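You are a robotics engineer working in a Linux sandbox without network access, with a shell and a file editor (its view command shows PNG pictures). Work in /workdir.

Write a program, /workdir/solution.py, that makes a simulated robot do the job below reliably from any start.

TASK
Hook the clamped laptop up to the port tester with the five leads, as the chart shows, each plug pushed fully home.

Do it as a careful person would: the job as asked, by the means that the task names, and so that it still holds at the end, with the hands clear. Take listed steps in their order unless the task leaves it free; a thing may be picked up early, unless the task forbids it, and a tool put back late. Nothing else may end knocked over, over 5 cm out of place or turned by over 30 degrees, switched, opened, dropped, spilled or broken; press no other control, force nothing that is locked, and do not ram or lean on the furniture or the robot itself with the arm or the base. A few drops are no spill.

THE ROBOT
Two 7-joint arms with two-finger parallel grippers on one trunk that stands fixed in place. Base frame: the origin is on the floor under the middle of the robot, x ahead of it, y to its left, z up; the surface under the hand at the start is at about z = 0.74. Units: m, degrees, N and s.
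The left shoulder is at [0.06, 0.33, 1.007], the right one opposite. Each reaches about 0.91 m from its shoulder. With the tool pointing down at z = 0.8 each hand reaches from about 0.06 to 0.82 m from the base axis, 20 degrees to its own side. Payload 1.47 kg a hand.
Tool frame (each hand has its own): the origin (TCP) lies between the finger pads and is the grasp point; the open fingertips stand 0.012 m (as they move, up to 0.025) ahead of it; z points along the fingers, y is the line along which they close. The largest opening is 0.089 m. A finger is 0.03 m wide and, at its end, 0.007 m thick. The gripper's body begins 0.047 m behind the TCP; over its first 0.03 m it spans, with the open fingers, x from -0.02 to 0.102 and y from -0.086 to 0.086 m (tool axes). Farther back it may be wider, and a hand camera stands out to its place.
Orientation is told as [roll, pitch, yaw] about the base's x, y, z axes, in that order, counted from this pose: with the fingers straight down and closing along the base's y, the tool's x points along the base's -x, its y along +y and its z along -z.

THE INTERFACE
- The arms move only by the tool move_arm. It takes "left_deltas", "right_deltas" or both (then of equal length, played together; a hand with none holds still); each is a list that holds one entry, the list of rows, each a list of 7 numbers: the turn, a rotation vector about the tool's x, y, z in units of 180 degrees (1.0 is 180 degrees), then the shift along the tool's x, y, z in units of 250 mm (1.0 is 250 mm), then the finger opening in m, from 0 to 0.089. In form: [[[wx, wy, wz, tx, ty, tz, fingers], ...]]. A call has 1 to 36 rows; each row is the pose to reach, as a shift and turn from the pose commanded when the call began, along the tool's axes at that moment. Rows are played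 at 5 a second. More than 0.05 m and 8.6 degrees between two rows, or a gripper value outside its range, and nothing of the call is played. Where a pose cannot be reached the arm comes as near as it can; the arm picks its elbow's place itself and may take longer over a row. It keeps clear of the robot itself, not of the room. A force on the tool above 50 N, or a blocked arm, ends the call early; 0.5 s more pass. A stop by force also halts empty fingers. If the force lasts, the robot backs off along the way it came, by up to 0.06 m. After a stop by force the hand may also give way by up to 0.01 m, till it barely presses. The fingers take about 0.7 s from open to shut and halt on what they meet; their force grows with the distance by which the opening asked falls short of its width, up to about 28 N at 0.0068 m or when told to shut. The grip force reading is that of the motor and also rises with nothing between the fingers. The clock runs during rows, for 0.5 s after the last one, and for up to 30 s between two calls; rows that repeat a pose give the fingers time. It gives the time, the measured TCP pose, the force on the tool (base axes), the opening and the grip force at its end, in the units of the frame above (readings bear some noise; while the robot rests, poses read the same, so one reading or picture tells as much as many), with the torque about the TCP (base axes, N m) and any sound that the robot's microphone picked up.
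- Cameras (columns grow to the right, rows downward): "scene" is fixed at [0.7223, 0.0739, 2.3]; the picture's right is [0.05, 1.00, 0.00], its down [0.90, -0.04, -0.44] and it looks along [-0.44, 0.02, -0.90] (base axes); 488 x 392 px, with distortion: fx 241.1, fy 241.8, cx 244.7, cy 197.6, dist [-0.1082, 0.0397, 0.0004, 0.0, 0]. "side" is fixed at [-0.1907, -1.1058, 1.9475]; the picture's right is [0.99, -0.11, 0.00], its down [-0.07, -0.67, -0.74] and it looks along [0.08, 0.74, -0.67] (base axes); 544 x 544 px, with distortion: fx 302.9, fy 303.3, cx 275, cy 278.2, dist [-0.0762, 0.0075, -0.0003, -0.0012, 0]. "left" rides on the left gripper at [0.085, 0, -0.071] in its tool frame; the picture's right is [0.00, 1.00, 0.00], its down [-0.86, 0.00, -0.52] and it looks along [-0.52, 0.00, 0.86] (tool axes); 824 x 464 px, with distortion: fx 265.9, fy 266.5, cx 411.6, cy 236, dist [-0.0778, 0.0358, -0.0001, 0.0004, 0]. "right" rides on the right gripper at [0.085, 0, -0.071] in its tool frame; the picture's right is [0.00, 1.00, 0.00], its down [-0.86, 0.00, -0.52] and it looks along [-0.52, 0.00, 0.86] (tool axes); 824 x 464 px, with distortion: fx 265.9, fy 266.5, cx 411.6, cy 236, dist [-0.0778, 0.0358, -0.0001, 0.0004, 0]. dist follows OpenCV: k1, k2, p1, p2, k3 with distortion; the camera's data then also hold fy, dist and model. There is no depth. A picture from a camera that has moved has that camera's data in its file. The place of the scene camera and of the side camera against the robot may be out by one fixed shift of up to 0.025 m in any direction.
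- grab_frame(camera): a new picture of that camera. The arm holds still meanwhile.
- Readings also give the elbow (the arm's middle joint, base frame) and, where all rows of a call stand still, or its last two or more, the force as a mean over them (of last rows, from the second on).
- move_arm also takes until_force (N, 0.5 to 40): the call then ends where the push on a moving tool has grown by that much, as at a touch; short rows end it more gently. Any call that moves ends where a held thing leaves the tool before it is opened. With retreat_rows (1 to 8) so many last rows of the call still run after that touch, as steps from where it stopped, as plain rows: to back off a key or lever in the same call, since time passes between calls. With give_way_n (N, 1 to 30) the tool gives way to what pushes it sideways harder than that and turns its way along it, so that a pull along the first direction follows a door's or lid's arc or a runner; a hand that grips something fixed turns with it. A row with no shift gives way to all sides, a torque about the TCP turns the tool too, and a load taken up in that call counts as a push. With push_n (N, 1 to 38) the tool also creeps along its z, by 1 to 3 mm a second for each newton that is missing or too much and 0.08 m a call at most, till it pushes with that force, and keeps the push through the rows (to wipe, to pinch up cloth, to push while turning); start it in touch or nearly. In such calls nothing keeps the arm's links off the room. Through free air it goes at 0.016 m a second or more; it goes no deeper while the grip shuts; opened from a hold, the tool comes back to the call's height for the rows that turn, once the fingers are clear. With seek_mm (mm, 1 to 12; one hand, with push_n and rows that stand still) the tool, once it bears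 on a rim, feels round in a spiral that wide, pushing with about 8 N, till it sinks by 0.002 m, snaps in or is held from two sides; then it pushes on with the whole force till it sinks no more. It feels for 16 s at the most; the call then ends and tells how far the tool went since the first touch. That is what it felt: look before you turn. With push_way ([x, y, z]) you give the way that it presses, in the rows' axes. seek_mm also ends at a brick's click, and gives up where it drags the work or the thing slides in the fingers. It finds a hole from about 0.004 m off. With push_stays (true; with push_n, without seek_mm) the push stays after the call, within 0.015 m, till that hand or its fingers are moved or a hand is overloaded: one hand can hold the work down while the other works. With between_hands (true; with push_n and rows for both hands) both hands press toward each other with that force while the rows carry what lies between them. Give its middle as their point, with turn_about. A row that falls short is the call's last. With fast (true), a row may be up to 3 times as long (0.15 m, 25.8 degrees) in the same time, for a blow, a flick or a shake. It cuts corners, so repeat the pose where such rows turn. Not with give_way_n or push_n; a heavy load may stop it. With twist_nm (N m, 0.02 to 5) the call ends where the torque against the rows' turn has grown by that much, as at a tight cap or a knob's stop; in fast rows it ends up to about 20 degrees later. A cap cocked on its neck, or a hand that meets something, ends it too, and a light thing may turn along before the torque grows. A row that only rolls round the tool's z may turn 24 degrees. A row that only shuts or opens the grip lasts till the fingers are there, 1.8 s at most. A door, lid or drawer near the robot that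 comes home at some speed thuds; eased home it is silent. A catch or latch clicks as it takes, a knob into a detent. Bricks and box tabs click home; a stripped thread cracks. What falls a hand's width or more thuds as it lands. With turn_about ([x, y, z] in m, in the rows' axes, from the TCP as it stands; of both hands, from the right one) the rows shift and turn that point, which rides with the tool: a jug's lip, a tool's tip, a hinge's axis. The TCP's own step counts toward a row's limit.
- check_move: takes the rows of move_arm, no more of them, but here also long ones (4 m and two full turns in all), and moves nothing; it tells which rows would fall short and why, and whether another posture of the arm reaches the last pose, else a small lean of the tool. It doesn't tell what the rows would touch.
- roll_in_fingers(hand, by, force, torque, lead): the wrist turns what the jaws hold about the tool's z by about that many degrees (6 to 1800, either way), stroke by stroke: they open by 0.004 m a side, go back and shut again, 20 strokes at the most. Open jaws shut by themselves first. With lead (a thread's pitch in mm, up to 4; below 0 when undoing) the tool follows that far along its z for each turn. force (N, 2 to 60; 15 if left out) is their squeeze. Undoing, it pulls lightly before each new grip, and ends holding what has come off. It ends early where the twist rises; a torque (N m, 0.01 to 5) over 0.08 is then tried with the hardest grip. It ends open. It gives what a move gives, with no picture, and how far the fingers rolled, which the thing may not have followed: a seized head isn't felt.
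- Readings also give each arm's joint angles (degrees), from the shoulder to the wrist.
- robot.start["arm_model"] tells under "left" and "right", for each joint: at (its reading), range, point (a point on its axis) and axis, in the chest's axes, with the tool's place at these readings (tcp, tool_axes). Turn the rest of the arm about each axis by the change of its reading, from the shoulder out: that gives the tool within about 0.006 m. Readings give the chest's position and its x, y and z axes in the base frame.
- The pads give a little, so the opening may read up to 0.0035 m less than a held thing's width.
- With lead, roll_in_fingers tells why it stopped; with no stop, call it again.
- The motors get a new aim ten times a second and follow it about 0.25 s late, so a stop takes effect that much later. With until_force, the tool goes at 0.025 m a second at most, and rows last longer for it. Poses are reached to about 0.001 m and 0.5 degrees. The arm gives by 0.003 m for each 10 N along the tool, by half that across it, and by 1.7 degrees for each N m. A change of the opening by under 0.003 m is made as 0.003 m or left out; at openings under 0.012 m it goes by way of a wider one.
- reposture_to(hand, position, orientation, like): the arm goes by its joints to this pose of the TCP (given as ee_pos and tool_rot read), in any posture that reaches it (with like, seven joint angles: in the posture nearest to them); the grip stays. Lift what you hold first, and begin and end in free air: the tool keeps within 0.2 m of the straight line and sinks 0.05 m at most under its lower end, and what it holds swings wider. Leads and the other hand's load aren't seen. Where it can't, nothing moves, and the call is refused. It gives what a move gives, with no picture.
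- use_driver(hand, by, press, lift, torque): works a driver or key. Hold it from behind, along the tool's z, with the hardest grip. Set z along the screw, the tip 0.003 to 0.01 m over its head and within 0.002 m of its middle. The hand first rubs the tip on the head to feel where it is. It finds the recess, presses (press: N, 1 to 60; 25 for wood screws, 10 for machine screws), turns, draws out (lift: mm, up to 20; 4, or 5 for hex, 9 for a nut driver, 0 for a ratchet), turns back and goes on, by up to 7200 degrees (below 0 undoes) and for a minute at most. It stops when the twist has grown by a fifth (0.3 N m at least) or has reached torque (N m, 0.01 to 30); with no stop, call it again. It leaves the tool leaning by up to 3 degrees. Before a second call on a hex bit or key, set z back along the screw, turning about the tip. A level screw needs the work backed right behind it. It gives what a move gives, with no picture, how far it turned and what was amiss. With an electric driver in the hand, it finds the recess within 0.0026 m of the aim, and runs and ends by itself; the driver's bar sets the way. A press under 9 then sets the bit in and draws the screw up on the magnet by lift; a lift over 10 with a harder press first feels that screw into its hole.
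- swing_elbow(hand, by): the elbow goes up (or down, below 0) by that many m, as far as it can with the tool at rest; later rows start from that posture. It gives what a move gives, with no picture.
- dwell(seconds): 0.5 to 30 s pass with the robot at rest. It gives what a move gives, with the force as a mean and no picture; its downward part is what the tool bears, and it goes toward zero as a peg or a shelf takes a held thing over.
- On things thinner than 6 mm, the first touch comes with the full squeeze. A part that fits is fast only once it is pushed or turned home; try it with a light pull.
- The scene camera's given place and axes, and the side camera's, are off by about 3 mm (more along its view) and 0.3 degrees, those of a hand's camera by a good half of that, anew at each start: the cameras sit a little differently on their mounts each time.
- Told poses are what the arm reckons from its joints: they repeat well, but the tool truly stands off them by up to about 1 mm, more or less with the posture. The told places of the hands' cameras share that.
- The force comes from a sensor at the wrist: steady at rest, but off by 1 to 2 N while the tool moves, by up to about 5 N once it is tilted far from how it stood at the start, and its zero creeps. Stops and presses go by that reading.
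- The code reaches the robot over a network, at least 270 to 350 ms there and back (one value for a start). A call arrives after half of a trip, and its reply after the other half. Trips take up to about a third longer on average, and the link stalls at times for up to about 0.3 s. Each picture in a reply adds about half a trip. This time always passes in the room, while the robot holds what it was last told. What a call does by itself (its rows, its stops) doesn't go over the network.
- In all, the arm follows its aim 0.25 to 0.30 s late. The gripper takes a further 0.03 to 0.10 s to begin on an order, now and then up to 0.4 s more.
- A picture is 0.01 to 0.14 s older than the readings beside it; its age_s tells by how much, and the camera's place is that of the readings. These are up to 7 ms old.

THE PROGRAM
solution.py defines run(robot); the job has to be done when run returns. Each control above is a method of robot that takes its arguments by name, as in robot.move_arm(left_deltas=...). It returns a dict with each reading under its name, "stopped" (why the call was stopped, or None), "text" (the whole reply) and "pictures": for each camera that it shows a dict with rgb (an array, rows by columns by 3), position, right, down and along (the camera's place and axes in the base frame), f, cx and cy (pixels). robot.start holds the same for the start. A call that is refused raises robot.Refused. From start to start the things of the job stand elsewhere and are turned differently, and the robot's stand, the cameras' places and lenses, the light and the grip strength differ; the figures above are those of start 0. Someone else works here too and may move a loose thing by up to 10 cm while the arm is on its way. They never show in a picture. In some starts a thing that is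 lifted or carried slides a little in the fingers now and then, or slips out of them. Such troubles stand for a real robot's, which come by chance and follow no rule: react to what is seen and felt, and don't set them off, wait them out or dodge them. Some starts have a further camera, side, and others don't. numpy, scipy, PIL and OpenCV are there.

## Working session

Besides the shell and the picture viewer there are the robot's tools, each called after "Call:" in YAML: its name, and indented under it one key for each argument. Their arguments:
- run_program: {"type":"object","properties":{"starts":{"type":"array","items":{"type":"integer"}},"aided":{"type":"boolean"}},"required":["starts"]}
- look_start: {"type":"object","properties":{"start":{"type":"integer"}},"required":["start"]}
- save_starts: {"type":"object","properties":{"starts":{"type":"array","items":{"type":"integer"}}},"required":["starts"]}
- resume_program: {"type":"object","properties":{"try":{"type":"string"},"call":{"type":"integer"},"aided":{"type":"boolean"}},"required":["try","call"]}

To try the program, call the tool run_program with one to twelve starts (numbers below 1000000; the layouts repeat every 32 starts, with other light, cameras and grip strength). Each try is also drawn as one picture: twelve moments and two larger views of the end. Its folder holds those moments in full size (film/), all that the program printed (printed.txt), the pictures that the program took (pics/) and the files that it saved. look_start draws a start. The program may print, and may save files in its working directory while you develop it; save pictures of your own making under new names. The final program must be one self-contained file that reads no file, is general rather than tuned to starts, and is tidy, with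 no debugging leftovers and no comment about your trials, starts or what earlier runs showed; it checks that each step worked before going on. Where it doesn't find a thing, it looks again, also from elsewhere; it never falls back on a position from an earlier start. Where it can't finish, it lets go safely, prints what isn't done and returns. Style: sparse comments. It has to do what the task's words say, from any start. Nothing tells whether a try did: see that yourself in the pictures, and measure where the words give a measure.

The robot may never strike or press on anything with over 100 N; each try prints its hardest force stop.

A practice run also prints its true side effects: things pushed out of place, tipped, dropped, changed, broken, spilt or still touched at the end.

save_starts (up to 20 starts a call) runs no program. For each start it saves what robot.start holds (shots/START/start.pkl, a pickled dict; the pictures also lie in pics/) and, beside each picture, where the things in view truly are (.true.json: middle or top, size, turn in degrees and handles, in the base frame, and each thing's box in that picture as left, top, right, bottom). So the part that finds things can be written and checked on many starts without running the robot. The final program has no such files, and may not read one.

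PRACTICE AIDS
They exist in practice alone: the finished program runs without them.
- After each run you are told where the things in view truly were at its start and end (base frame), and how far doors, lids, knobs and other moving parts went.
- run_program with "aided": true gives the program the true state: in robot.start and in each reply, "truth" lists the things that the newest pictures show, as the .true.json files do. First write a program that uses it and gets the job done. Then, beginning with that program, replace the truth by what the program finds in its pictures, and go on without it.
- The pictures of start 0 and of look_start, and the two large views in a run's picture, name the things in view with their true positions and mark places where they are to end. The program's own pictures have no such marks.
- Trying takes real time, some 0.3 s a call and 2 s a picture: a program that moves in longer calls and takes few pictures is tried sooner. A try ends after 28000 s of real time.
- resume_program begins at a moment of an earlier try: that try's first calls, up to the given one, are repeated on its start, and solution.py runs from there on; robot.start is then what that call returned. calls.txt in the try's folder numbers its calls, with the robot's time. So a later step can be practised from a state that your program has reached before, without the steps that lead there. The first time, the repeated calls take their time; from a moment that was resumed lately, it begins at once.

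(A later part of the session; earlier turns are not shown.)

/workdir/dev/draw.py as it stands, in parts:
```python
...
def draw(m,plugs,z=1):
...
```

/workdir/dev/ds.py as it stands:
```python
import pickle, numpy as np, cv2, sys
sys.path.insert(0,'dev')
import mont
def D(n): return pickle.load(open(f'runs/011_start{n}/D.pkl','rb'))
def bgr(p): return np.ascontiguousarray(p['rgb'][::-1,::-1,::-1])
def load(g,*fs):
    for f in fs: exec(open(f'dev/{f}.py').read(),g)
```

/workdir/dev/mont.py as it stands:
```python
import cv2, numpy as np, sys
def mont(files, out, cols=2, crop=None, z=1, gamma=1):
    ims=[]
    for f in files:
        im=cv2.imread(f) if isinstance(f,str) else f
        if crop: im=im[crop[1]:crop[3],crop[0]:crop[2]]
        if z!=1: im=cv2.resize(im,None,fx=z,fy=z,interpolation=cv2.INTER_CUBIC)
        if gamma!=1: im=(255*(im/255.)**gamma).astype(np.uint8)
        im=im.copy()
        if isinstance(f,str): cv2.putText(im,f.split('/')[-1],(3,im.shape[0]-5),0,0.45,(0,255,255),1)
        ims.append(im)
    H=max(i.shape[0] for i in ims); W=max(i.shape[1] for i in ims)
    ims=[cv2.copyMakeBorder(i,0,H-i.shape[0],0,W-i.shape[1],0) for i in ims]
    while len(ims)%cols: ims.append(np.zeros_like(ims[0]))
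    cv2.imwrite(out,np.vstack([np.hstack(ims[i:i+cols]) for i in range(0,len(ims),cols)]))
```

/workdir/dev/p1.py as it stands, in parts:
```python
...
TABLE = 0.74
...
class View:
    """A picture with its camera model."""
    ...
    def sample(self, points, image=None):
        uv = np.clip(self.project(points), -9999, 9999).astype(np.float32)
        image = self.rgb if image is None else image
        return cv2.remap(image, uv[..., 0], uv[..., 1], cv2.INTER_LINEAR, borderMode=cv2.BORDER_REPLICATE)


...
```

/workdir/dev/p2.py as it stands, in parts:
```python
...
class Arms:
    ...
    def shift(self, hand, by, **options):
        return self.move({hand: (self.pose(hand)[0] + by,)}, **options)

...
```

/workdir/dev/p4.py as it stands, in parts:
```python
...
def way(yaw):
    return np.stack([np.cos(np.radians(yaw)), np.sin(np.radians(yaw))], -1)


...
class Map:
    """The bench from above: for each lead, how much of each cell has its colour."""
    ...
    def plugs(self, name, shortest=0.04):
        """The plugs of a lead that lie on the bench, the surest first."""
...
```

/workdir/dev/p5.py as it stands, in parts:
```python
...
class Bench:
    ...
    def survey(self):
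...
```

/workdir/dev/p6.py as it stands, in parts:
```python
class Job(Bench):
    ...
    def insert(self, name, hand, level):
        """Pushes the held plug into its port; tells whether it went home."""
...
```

```bash
cd /workdir; cat runs/016_start3/printed.txt | tr -d ',' | head -30
```

```text
survey ([30 15 -10 81 5 91 -160] [0.18 0.27 1.28]) ([135 -21 -109 88 -16 92 -154] [0.18 -0.38 1.27])
left 0.6 0.1 10 az -23 True ([36 21 -12 111 -8 37 -139] [0.19 0.25 1.26]) | other ([66 -61 -51 111 -46 110 -145] [-0.0 -0.56 1.18])
survey ([28 15 -7 81 5 91 -159] [0.17 0.28 1.28]) ([130 -40 -88 86 -36 100 -140] [0.22 -0.44 1.23])
right 0.6 0.35 -10 az 2 True ([104 -56 -95 118 -68 58 -151] [0.17 -0.55 1.17]) | other ([17 -27 -36 115 -15 87 -176] [-0.02 0.39 1.29])
survey ([34 15 -15 81 7 91 -161] [0.17 0.27 1.28]) ([130 -40 -88 87 -35 99 -140] [0.22 -0.44 1.23])
left 0.44 0.08 -35 az -33 True ([-20 8 54 128 -8 47 -175] [0.14 0.31 1.29]) | other ([65 -60 -51 110 -45 109 -146] [-0.0 -0.56 1.18])
left 0.35 0.16 -35 az -30 True ([-92 31 122 150 -33 53 -158] [0.1 0.46 1.27]) | other ([65 -60 -51 111 -45 109 -145] [-0.0 -0.56 1.18])
survey ([-110 -27 115 80 25 96 -174] [0.16 0.2 1.26]) ([131 -39 -90 86 -34 100 -141] [0.22 -0.44 1.24])
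left 0.5 0.05 -41 az -32 False ([-146 -6 174 112 2 57 -175] [0.13 0.29 1.29]) | other ([80 -49 -58 109 -39 102 -141] [0.07 -0.54 1.22])
survey ([-134 -17 150 81 11 92 -164] [0.17 0.26 1.27]) ([130 -38 -90 87 -33 99 -141] [0.22 -0.43 1.24])
right 0.46 0.39 -15 az 9 True ([83 -56 -81 134 -59 73 -160] [0.08 -0.57 1.18]) | other ([-137 41 131 114 -30 94 -161] [-0.03 0.47 1.25])
right 0.36 0.37 -15 az 8 True ([63 -63 -66 153 -57 76 -158] [-0.01 -0.58 1.16]) | other ([-136 40 130 113 -30 94 -162] [-0.03 0.47 1.25])
survey ([-119 -22 129 80 19 94 -169] [0.16 0.23 1.27]) ([131 -34 -94 87 -29 97 -144] [0.21 -0.42 1.25])
right 0.46 0.44 155 az 15 True ([59 -8 -74 137 -10 46 -33] [0.09 -0.38 1.3]) | other ([-135 42 130 114 -31 95 -160] [-0.03 0.48 1.25])
survey ([-117 -23 126 80 20 94 -170] [0.16 0.22 1.26]) ([130 -34 -93 87 -30 97 -144] [0.21 -0.42 1.25])
right 0.36 0.38 -12 az 9 True ([61 -61 -66 153 -56 74 -157] [-0.02 -0.57 1.17]) | other ([-134 42 129 113 -32 96 -160] [-0.03 0.48 1.25])
survey ([-115 -23 124 80 20 94 -170] [0.16 0.22 1.27]) ([130 -33 -95 87 -28 96 -145] [0.2 -0.42 1.25])
repost left [-30 25 60 110 -20 80 -130] ([-26 26 64 80 -19 94 -143] [0.22 0.35 1.26]) 60.0
repost right [-30 25 60 110 -20 80 -130] ([-43 20 68 88 -15 92 -155] [0.18 -0.37 1.28]) 64.4
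left 0.59 0.27 -34 az -6 True ([-54 48 76 106 -50 69 -175] [0.23 0.48 1.2]) | other ([17 -27 -36 115 -16 87 -175] [-0.02 -0.39 1.29])
survey ([-31 33 76 81 -27 96 -138] [0.23 0.37 1.25]) ([32 10 -22 88 5 90 -170] [0.15 -0.29 1.29])
right 0.36 0.38 -20 az 9 True ([50 -44 -59 155 -43 61 -176] [-0.03 -0.5 1.24]) | other ([-121 53 128 111 -41 104 -151] [-0.02 0.54 1.21])
survey ([-29 33 74 79 -26 97 -138] [0.23 0.37 1.25]) ([133 -25 -103 88 -20 93 -150] [0.19 -0.39 1.27])
repost left [30 0 0 115 0 80 -150] ([1 16 26 81 -4 91 -154] [0.19 0.3 1.27]) 80.1
repost right [30 0 0 115 0 80 -150] ([8 9 5 88 1 90 -167] [0.16 -0.31 1.29]) 83.7
left 0.59 0.27 -34 az -6 True ([-54 47 76 107 -50 68 -175] [0.23 0.48 1.2]) | other ([17 -27 -36 115 -16 88 -175] [-0.02 -0.39 1.29])
survey ([-31 33 76 80 -26 96 -138] [0.23 0.37 1.25]) ([32 10 -22 88 5 90 -170] [0.15 -0.29 1.29])
right 0.36 0.38 -20 az 9 True ([50 -45 -59 155 -43 61 -175] [-0.03 -0.5 1.23]) | other ([-121 54 128 112 -41 104 -150] [-0.02 0.54 1.21])
survey ([-30 32 74 80 -26 96 -138] [0.23 0.37 1.25]) ([132 -25 -102 88 -21 93 -150] [0.19 -0.4 1.27])
repost left [-60 30 90 110 -30 80 -120] ([-30 32 74 80 -26 96 -139] [0.23 0.37 1.25]) 97.7
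```

```bash
cd /workdir && cat > dev/rp.py <<'E'
import sys,json,pickle,glob,time; sys.path.insert(0,'dev')
from ds import *
def pic(r,n,h):
    f=f'runs/{r}/pics/{n:03d}_{h}'; p=json.load(open(f+'.json')); p['rgb']=cv2.imread(f+'.png')[...,::-1]; return p
class R: start={}
def job(g,r,k):
    s=pickle.load(open(f'runs/{r}/s{k:02d}.pkl','rb')); j=g['Job'](R())
    j.shift,j.panel,j.filled,j.balked,j.current=s['shift'],s['panel'],set(s['filled']),s['balked'],s['current']
    j.arms.move=lambda *a,**k:True; j.step_back=lambda *a,**k:None; j.picture=lambda h:pic(r,s['pics'][h],h); j.call=s['call']
    return j
def parts(g): load(g,'p1','p2','p3','p4','p5','p6','draw'); np.set_printoptions(precision=3,suppress=True,linewidth=200)
E
cat > dev/t9.py <<'E'
import sys; sys.path.insert(0,'dev')
from rp import *
parts(globals())
ims=[]
for r,k,name,h,i in (('015_start8',23,'data','left',1),('015_start8',24,'data','left',0),('015_start8',25,'data','right',0),('015_start8',17,'video','right',0),('015_start8',15,'video','left',0),('015_start3',17,'sound','left',0),('015_start3',5,'network','left',0),('015_start3',0,'power','left',0)):
    j=job(globals(),r,k); j.survey(); p=j.plugs[name][i]
    v=View(pic(r,j.call+2,h),j.shift[h]); m=Map([v],p.place-0.04,p.place+0.04,0.0005,j.hidden)
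    m2=Map([v],p.place-0.07,p.place+0.07,0.0005,j.hidden); q=m2.plugs(name,0); print(name,[((a.place-p.place)@np.array([way(p.yaw),way(p.yaw+90)]).T*1000,round(a.yaw-p.yaw,1)) for a in q])
    im,P=draw(m,{name:q},3); raw=cv2.resize(np.ascontiguousarray(v.sample(np.dstack([m.grid,np.full(m.seen.shape,TABLE+.003)]))[::-1,::-1,::-1]).astype(np.uint8),None,fx=3,fy=3,interpolation=2)
    raw[(im==(0,0,255)).all(2)]=(0,0,255); ims.append(raw)
mont.mont(ims,'v/a.png',4)
E
python dev/t9.py; grep push runs/015_start8/log.txt
```

```text
   push 26 [-1.079 -0.397 -0.3  ] snap
   push 26 [0.232 1.225 0.   ] snap
   push 26 [-1.163  1.325 -0.   ] snap
   push 26 [ 0.225 -0.398 -0.2  ] snap
   push 26 [ 0.734  1.025 -0.1  ] snap
   push 26 [ 5.177 -0.798  0.2  ] snap
   push 26 [1.736 1.125 0.3  ] snapTraceback (most recent call last):
  File "/workdir/dev/t9.py", line 6, in <module>
    j=job(globals(),r,k); j.survey(); p=j.plugs[name][i]
                          ~~~~~~~~^^
  File "<string>", line 86, in survey
  File "<string>", line 52, in view
  File "/workdir/dev/rp.py", line 9, in <lambda>
    j.arms.move=lambda *a,**k:True; j.step_back=lambda *a,**k:None; j.picture=lambda h:pic(r,s['pics'][h],h); j.call=s['call']
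                                                                                       ~~~^^^^^^^^^^^^^^^^^^
  File "/workdir/dev/rp.py", line 4, in pic
    f=f'runs/{r}/pics/{n:03d}_{h}'; p=json.load(open(f+'.json')); p['rgb']=cv2.imread(f+'.png')[...,::-1]; return p
                                                ~~~~^^^^^^^^^^^
FileNotFoundError: [Errno 2] No such file or directory: 'runs/015_start8/pics/222_left.json'
```

View /workdir/v/a.png

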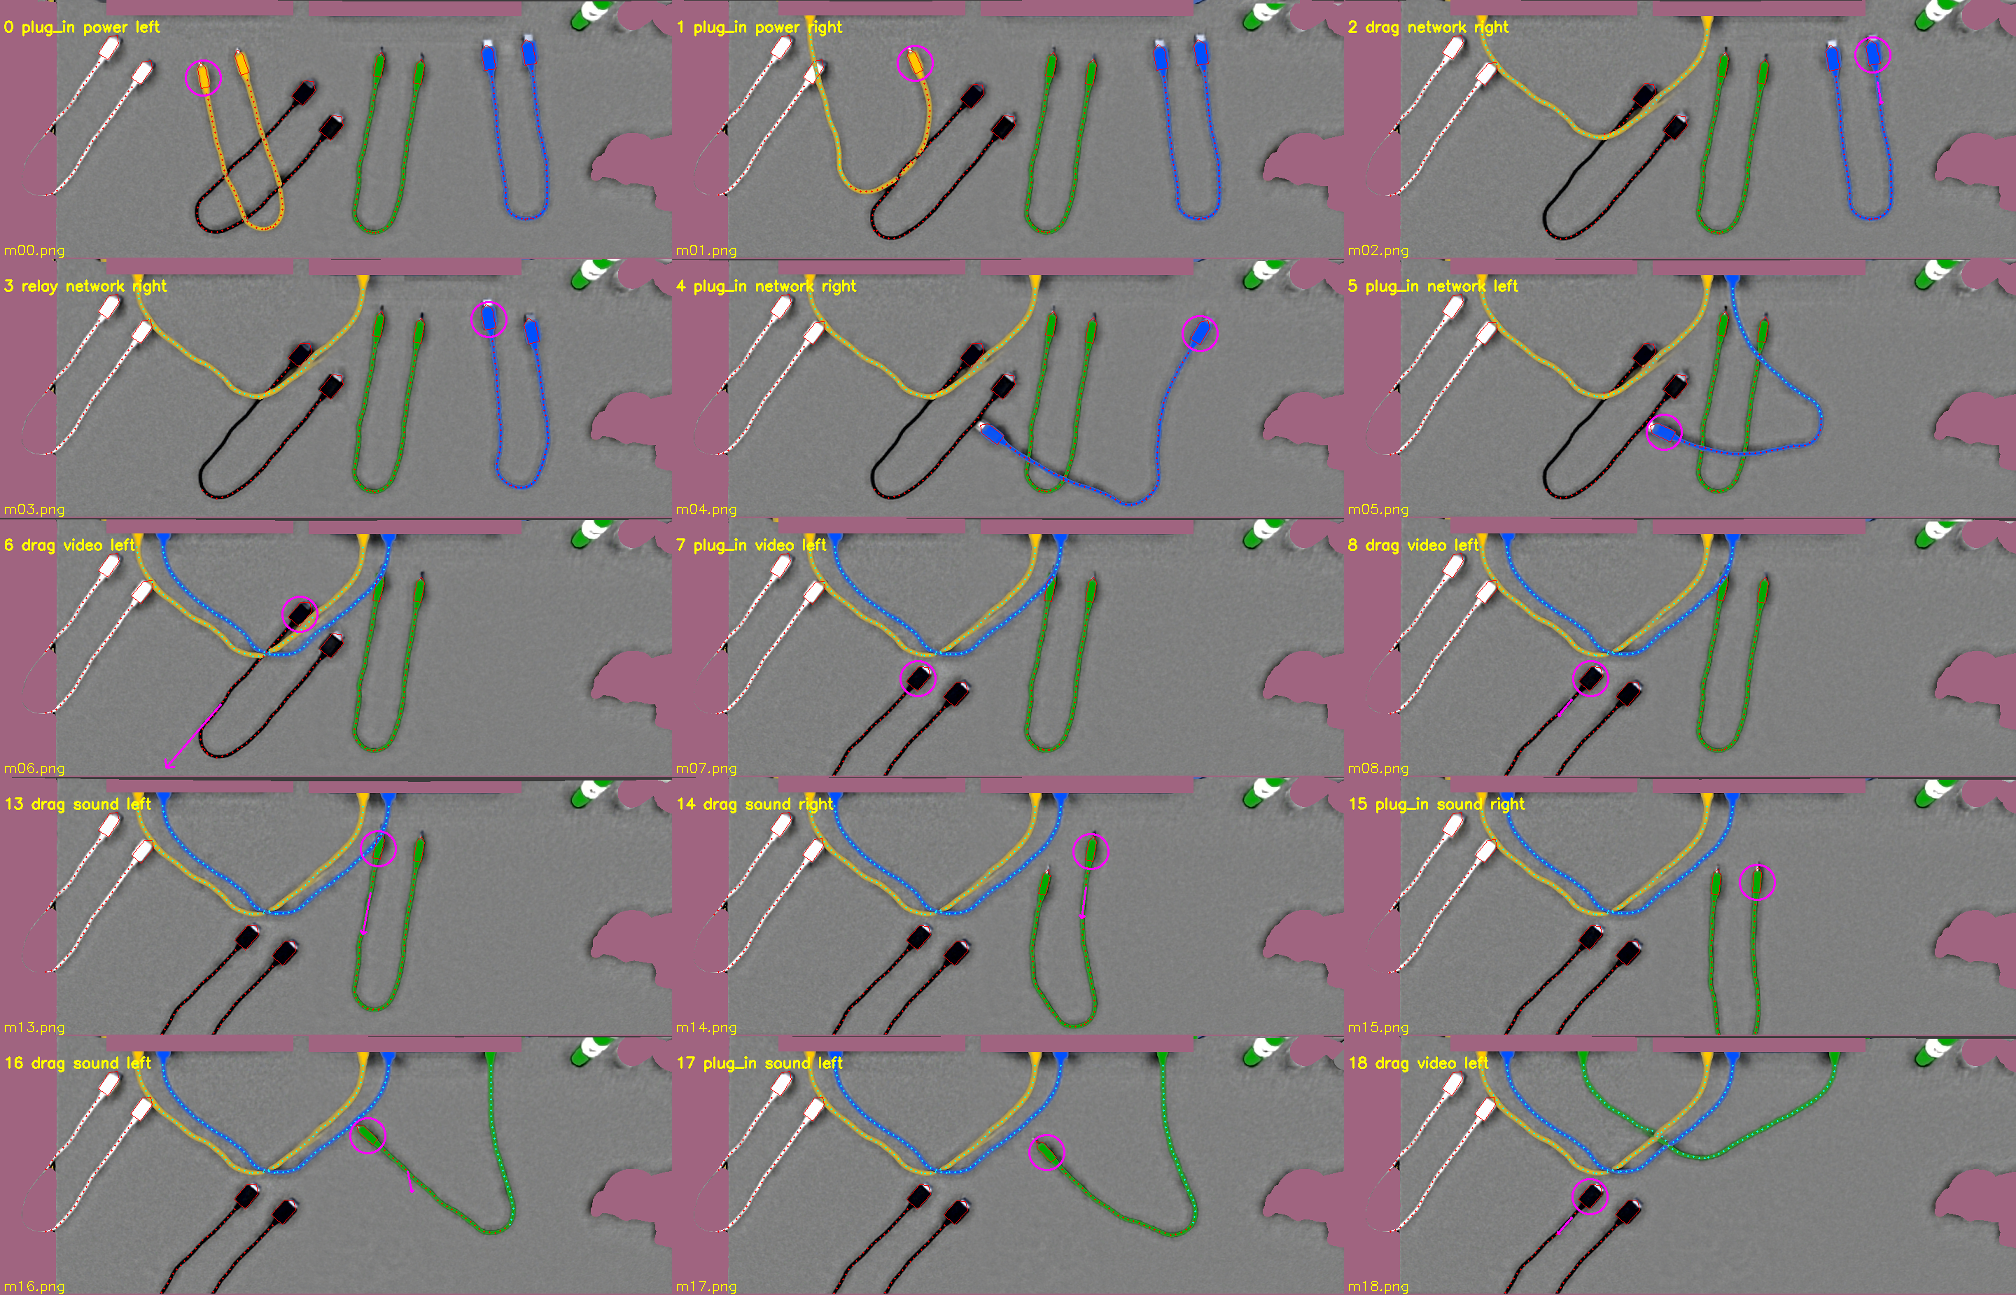

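```bash
cd /workdir && ls runs/015_start8/pics | grep png | tr '\n' ' ' | cut -c1-500; echo; ls runs/015_start8/pics | grep -c png;  grep grab runs/015_start8/calls.txt | cut -d' ' -f1 | tr '\n' ' ' | cut -c1-200; echo; grep -c grab runs/015_start8/calls.txt
```

```text
000_left.png 000_right.png 000_scene.png 000_side.png 002_left.png 003_right.png 006_left.png 007_right.png 009_left.png 010_right.png 013_left.png 028_left.png 029_right.png 032_right.png 046_left.png 048_right.png 051_right.png 065_left.png 067_right.png 080_left.png 081_right.png 094_left.png 095_right.png 107_left.png 108_right.png 110_left.png 112_right.png 114_left.png 115_right.png 117_left.png 118_right.png 130_left.png 131_right.png 143_left.png 144_right.png 149_left.png 150_right.png 

97
2 3 5 6 8 9 11 22 23 25 36 37 39 50 51 61 62 72 73 83 84 86 87 89 90 92 93 103 104 114 115 119 120 124 125 129 130 140 141 143 154 155 165 166 168 179 180 190 191 198 199 206 207 214 215 222 223 225 2

93
```

```bash
cd /workdir && python - <<'E'
s=open('dev/rp.py').read()
s=s.replace("""    f=f'runs/{r}/pics/{n:03d}_{h}'; p""","""    g=[int(l.split()[0]) for l in open(f'runs/{r}/calls.txt') if 'grab' in l]
    fs=sorted((f[:-4] for f in glob.glob(f'runs/{r}/pics/*.png') if '/000_' not in f),key=lambda f:int(f.split('/')[-1].split('_')[0]))
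    f=fs[next(i for i,c in enumerate(g) if c>=n)]; assert f.endswith(h),f; p""")
open('dev/rp.py','w').write(s)
E
python dev/t9.py && cp v/a.png v/b.png
```

```text
data [(array([-0.903, -0.575]), np.float64(-0.8)), (array([ 1.04 , 56.467]), np.float64(-5.6))]
data [(array([ 0.016, -0.671]), np.float64(0.4))]
data [(array([3.375, 0.382]), np.float64(-2.3))]
video [(array([3.597, 0.205]), np.float64(-2.1))]
video [(array([ 1.277, -0.611]), np.float64(-3.5))]
sound [(array([ 0.196, -1.526]), np.float64(0.0))]
network [(array([-0.49 , -1.741]), np.float64(1.2))]
power [(array([  7.669, -56.424]), np.float64(7.3)), (array([1.272, 0.911]), np.float64(-1.5))]
```

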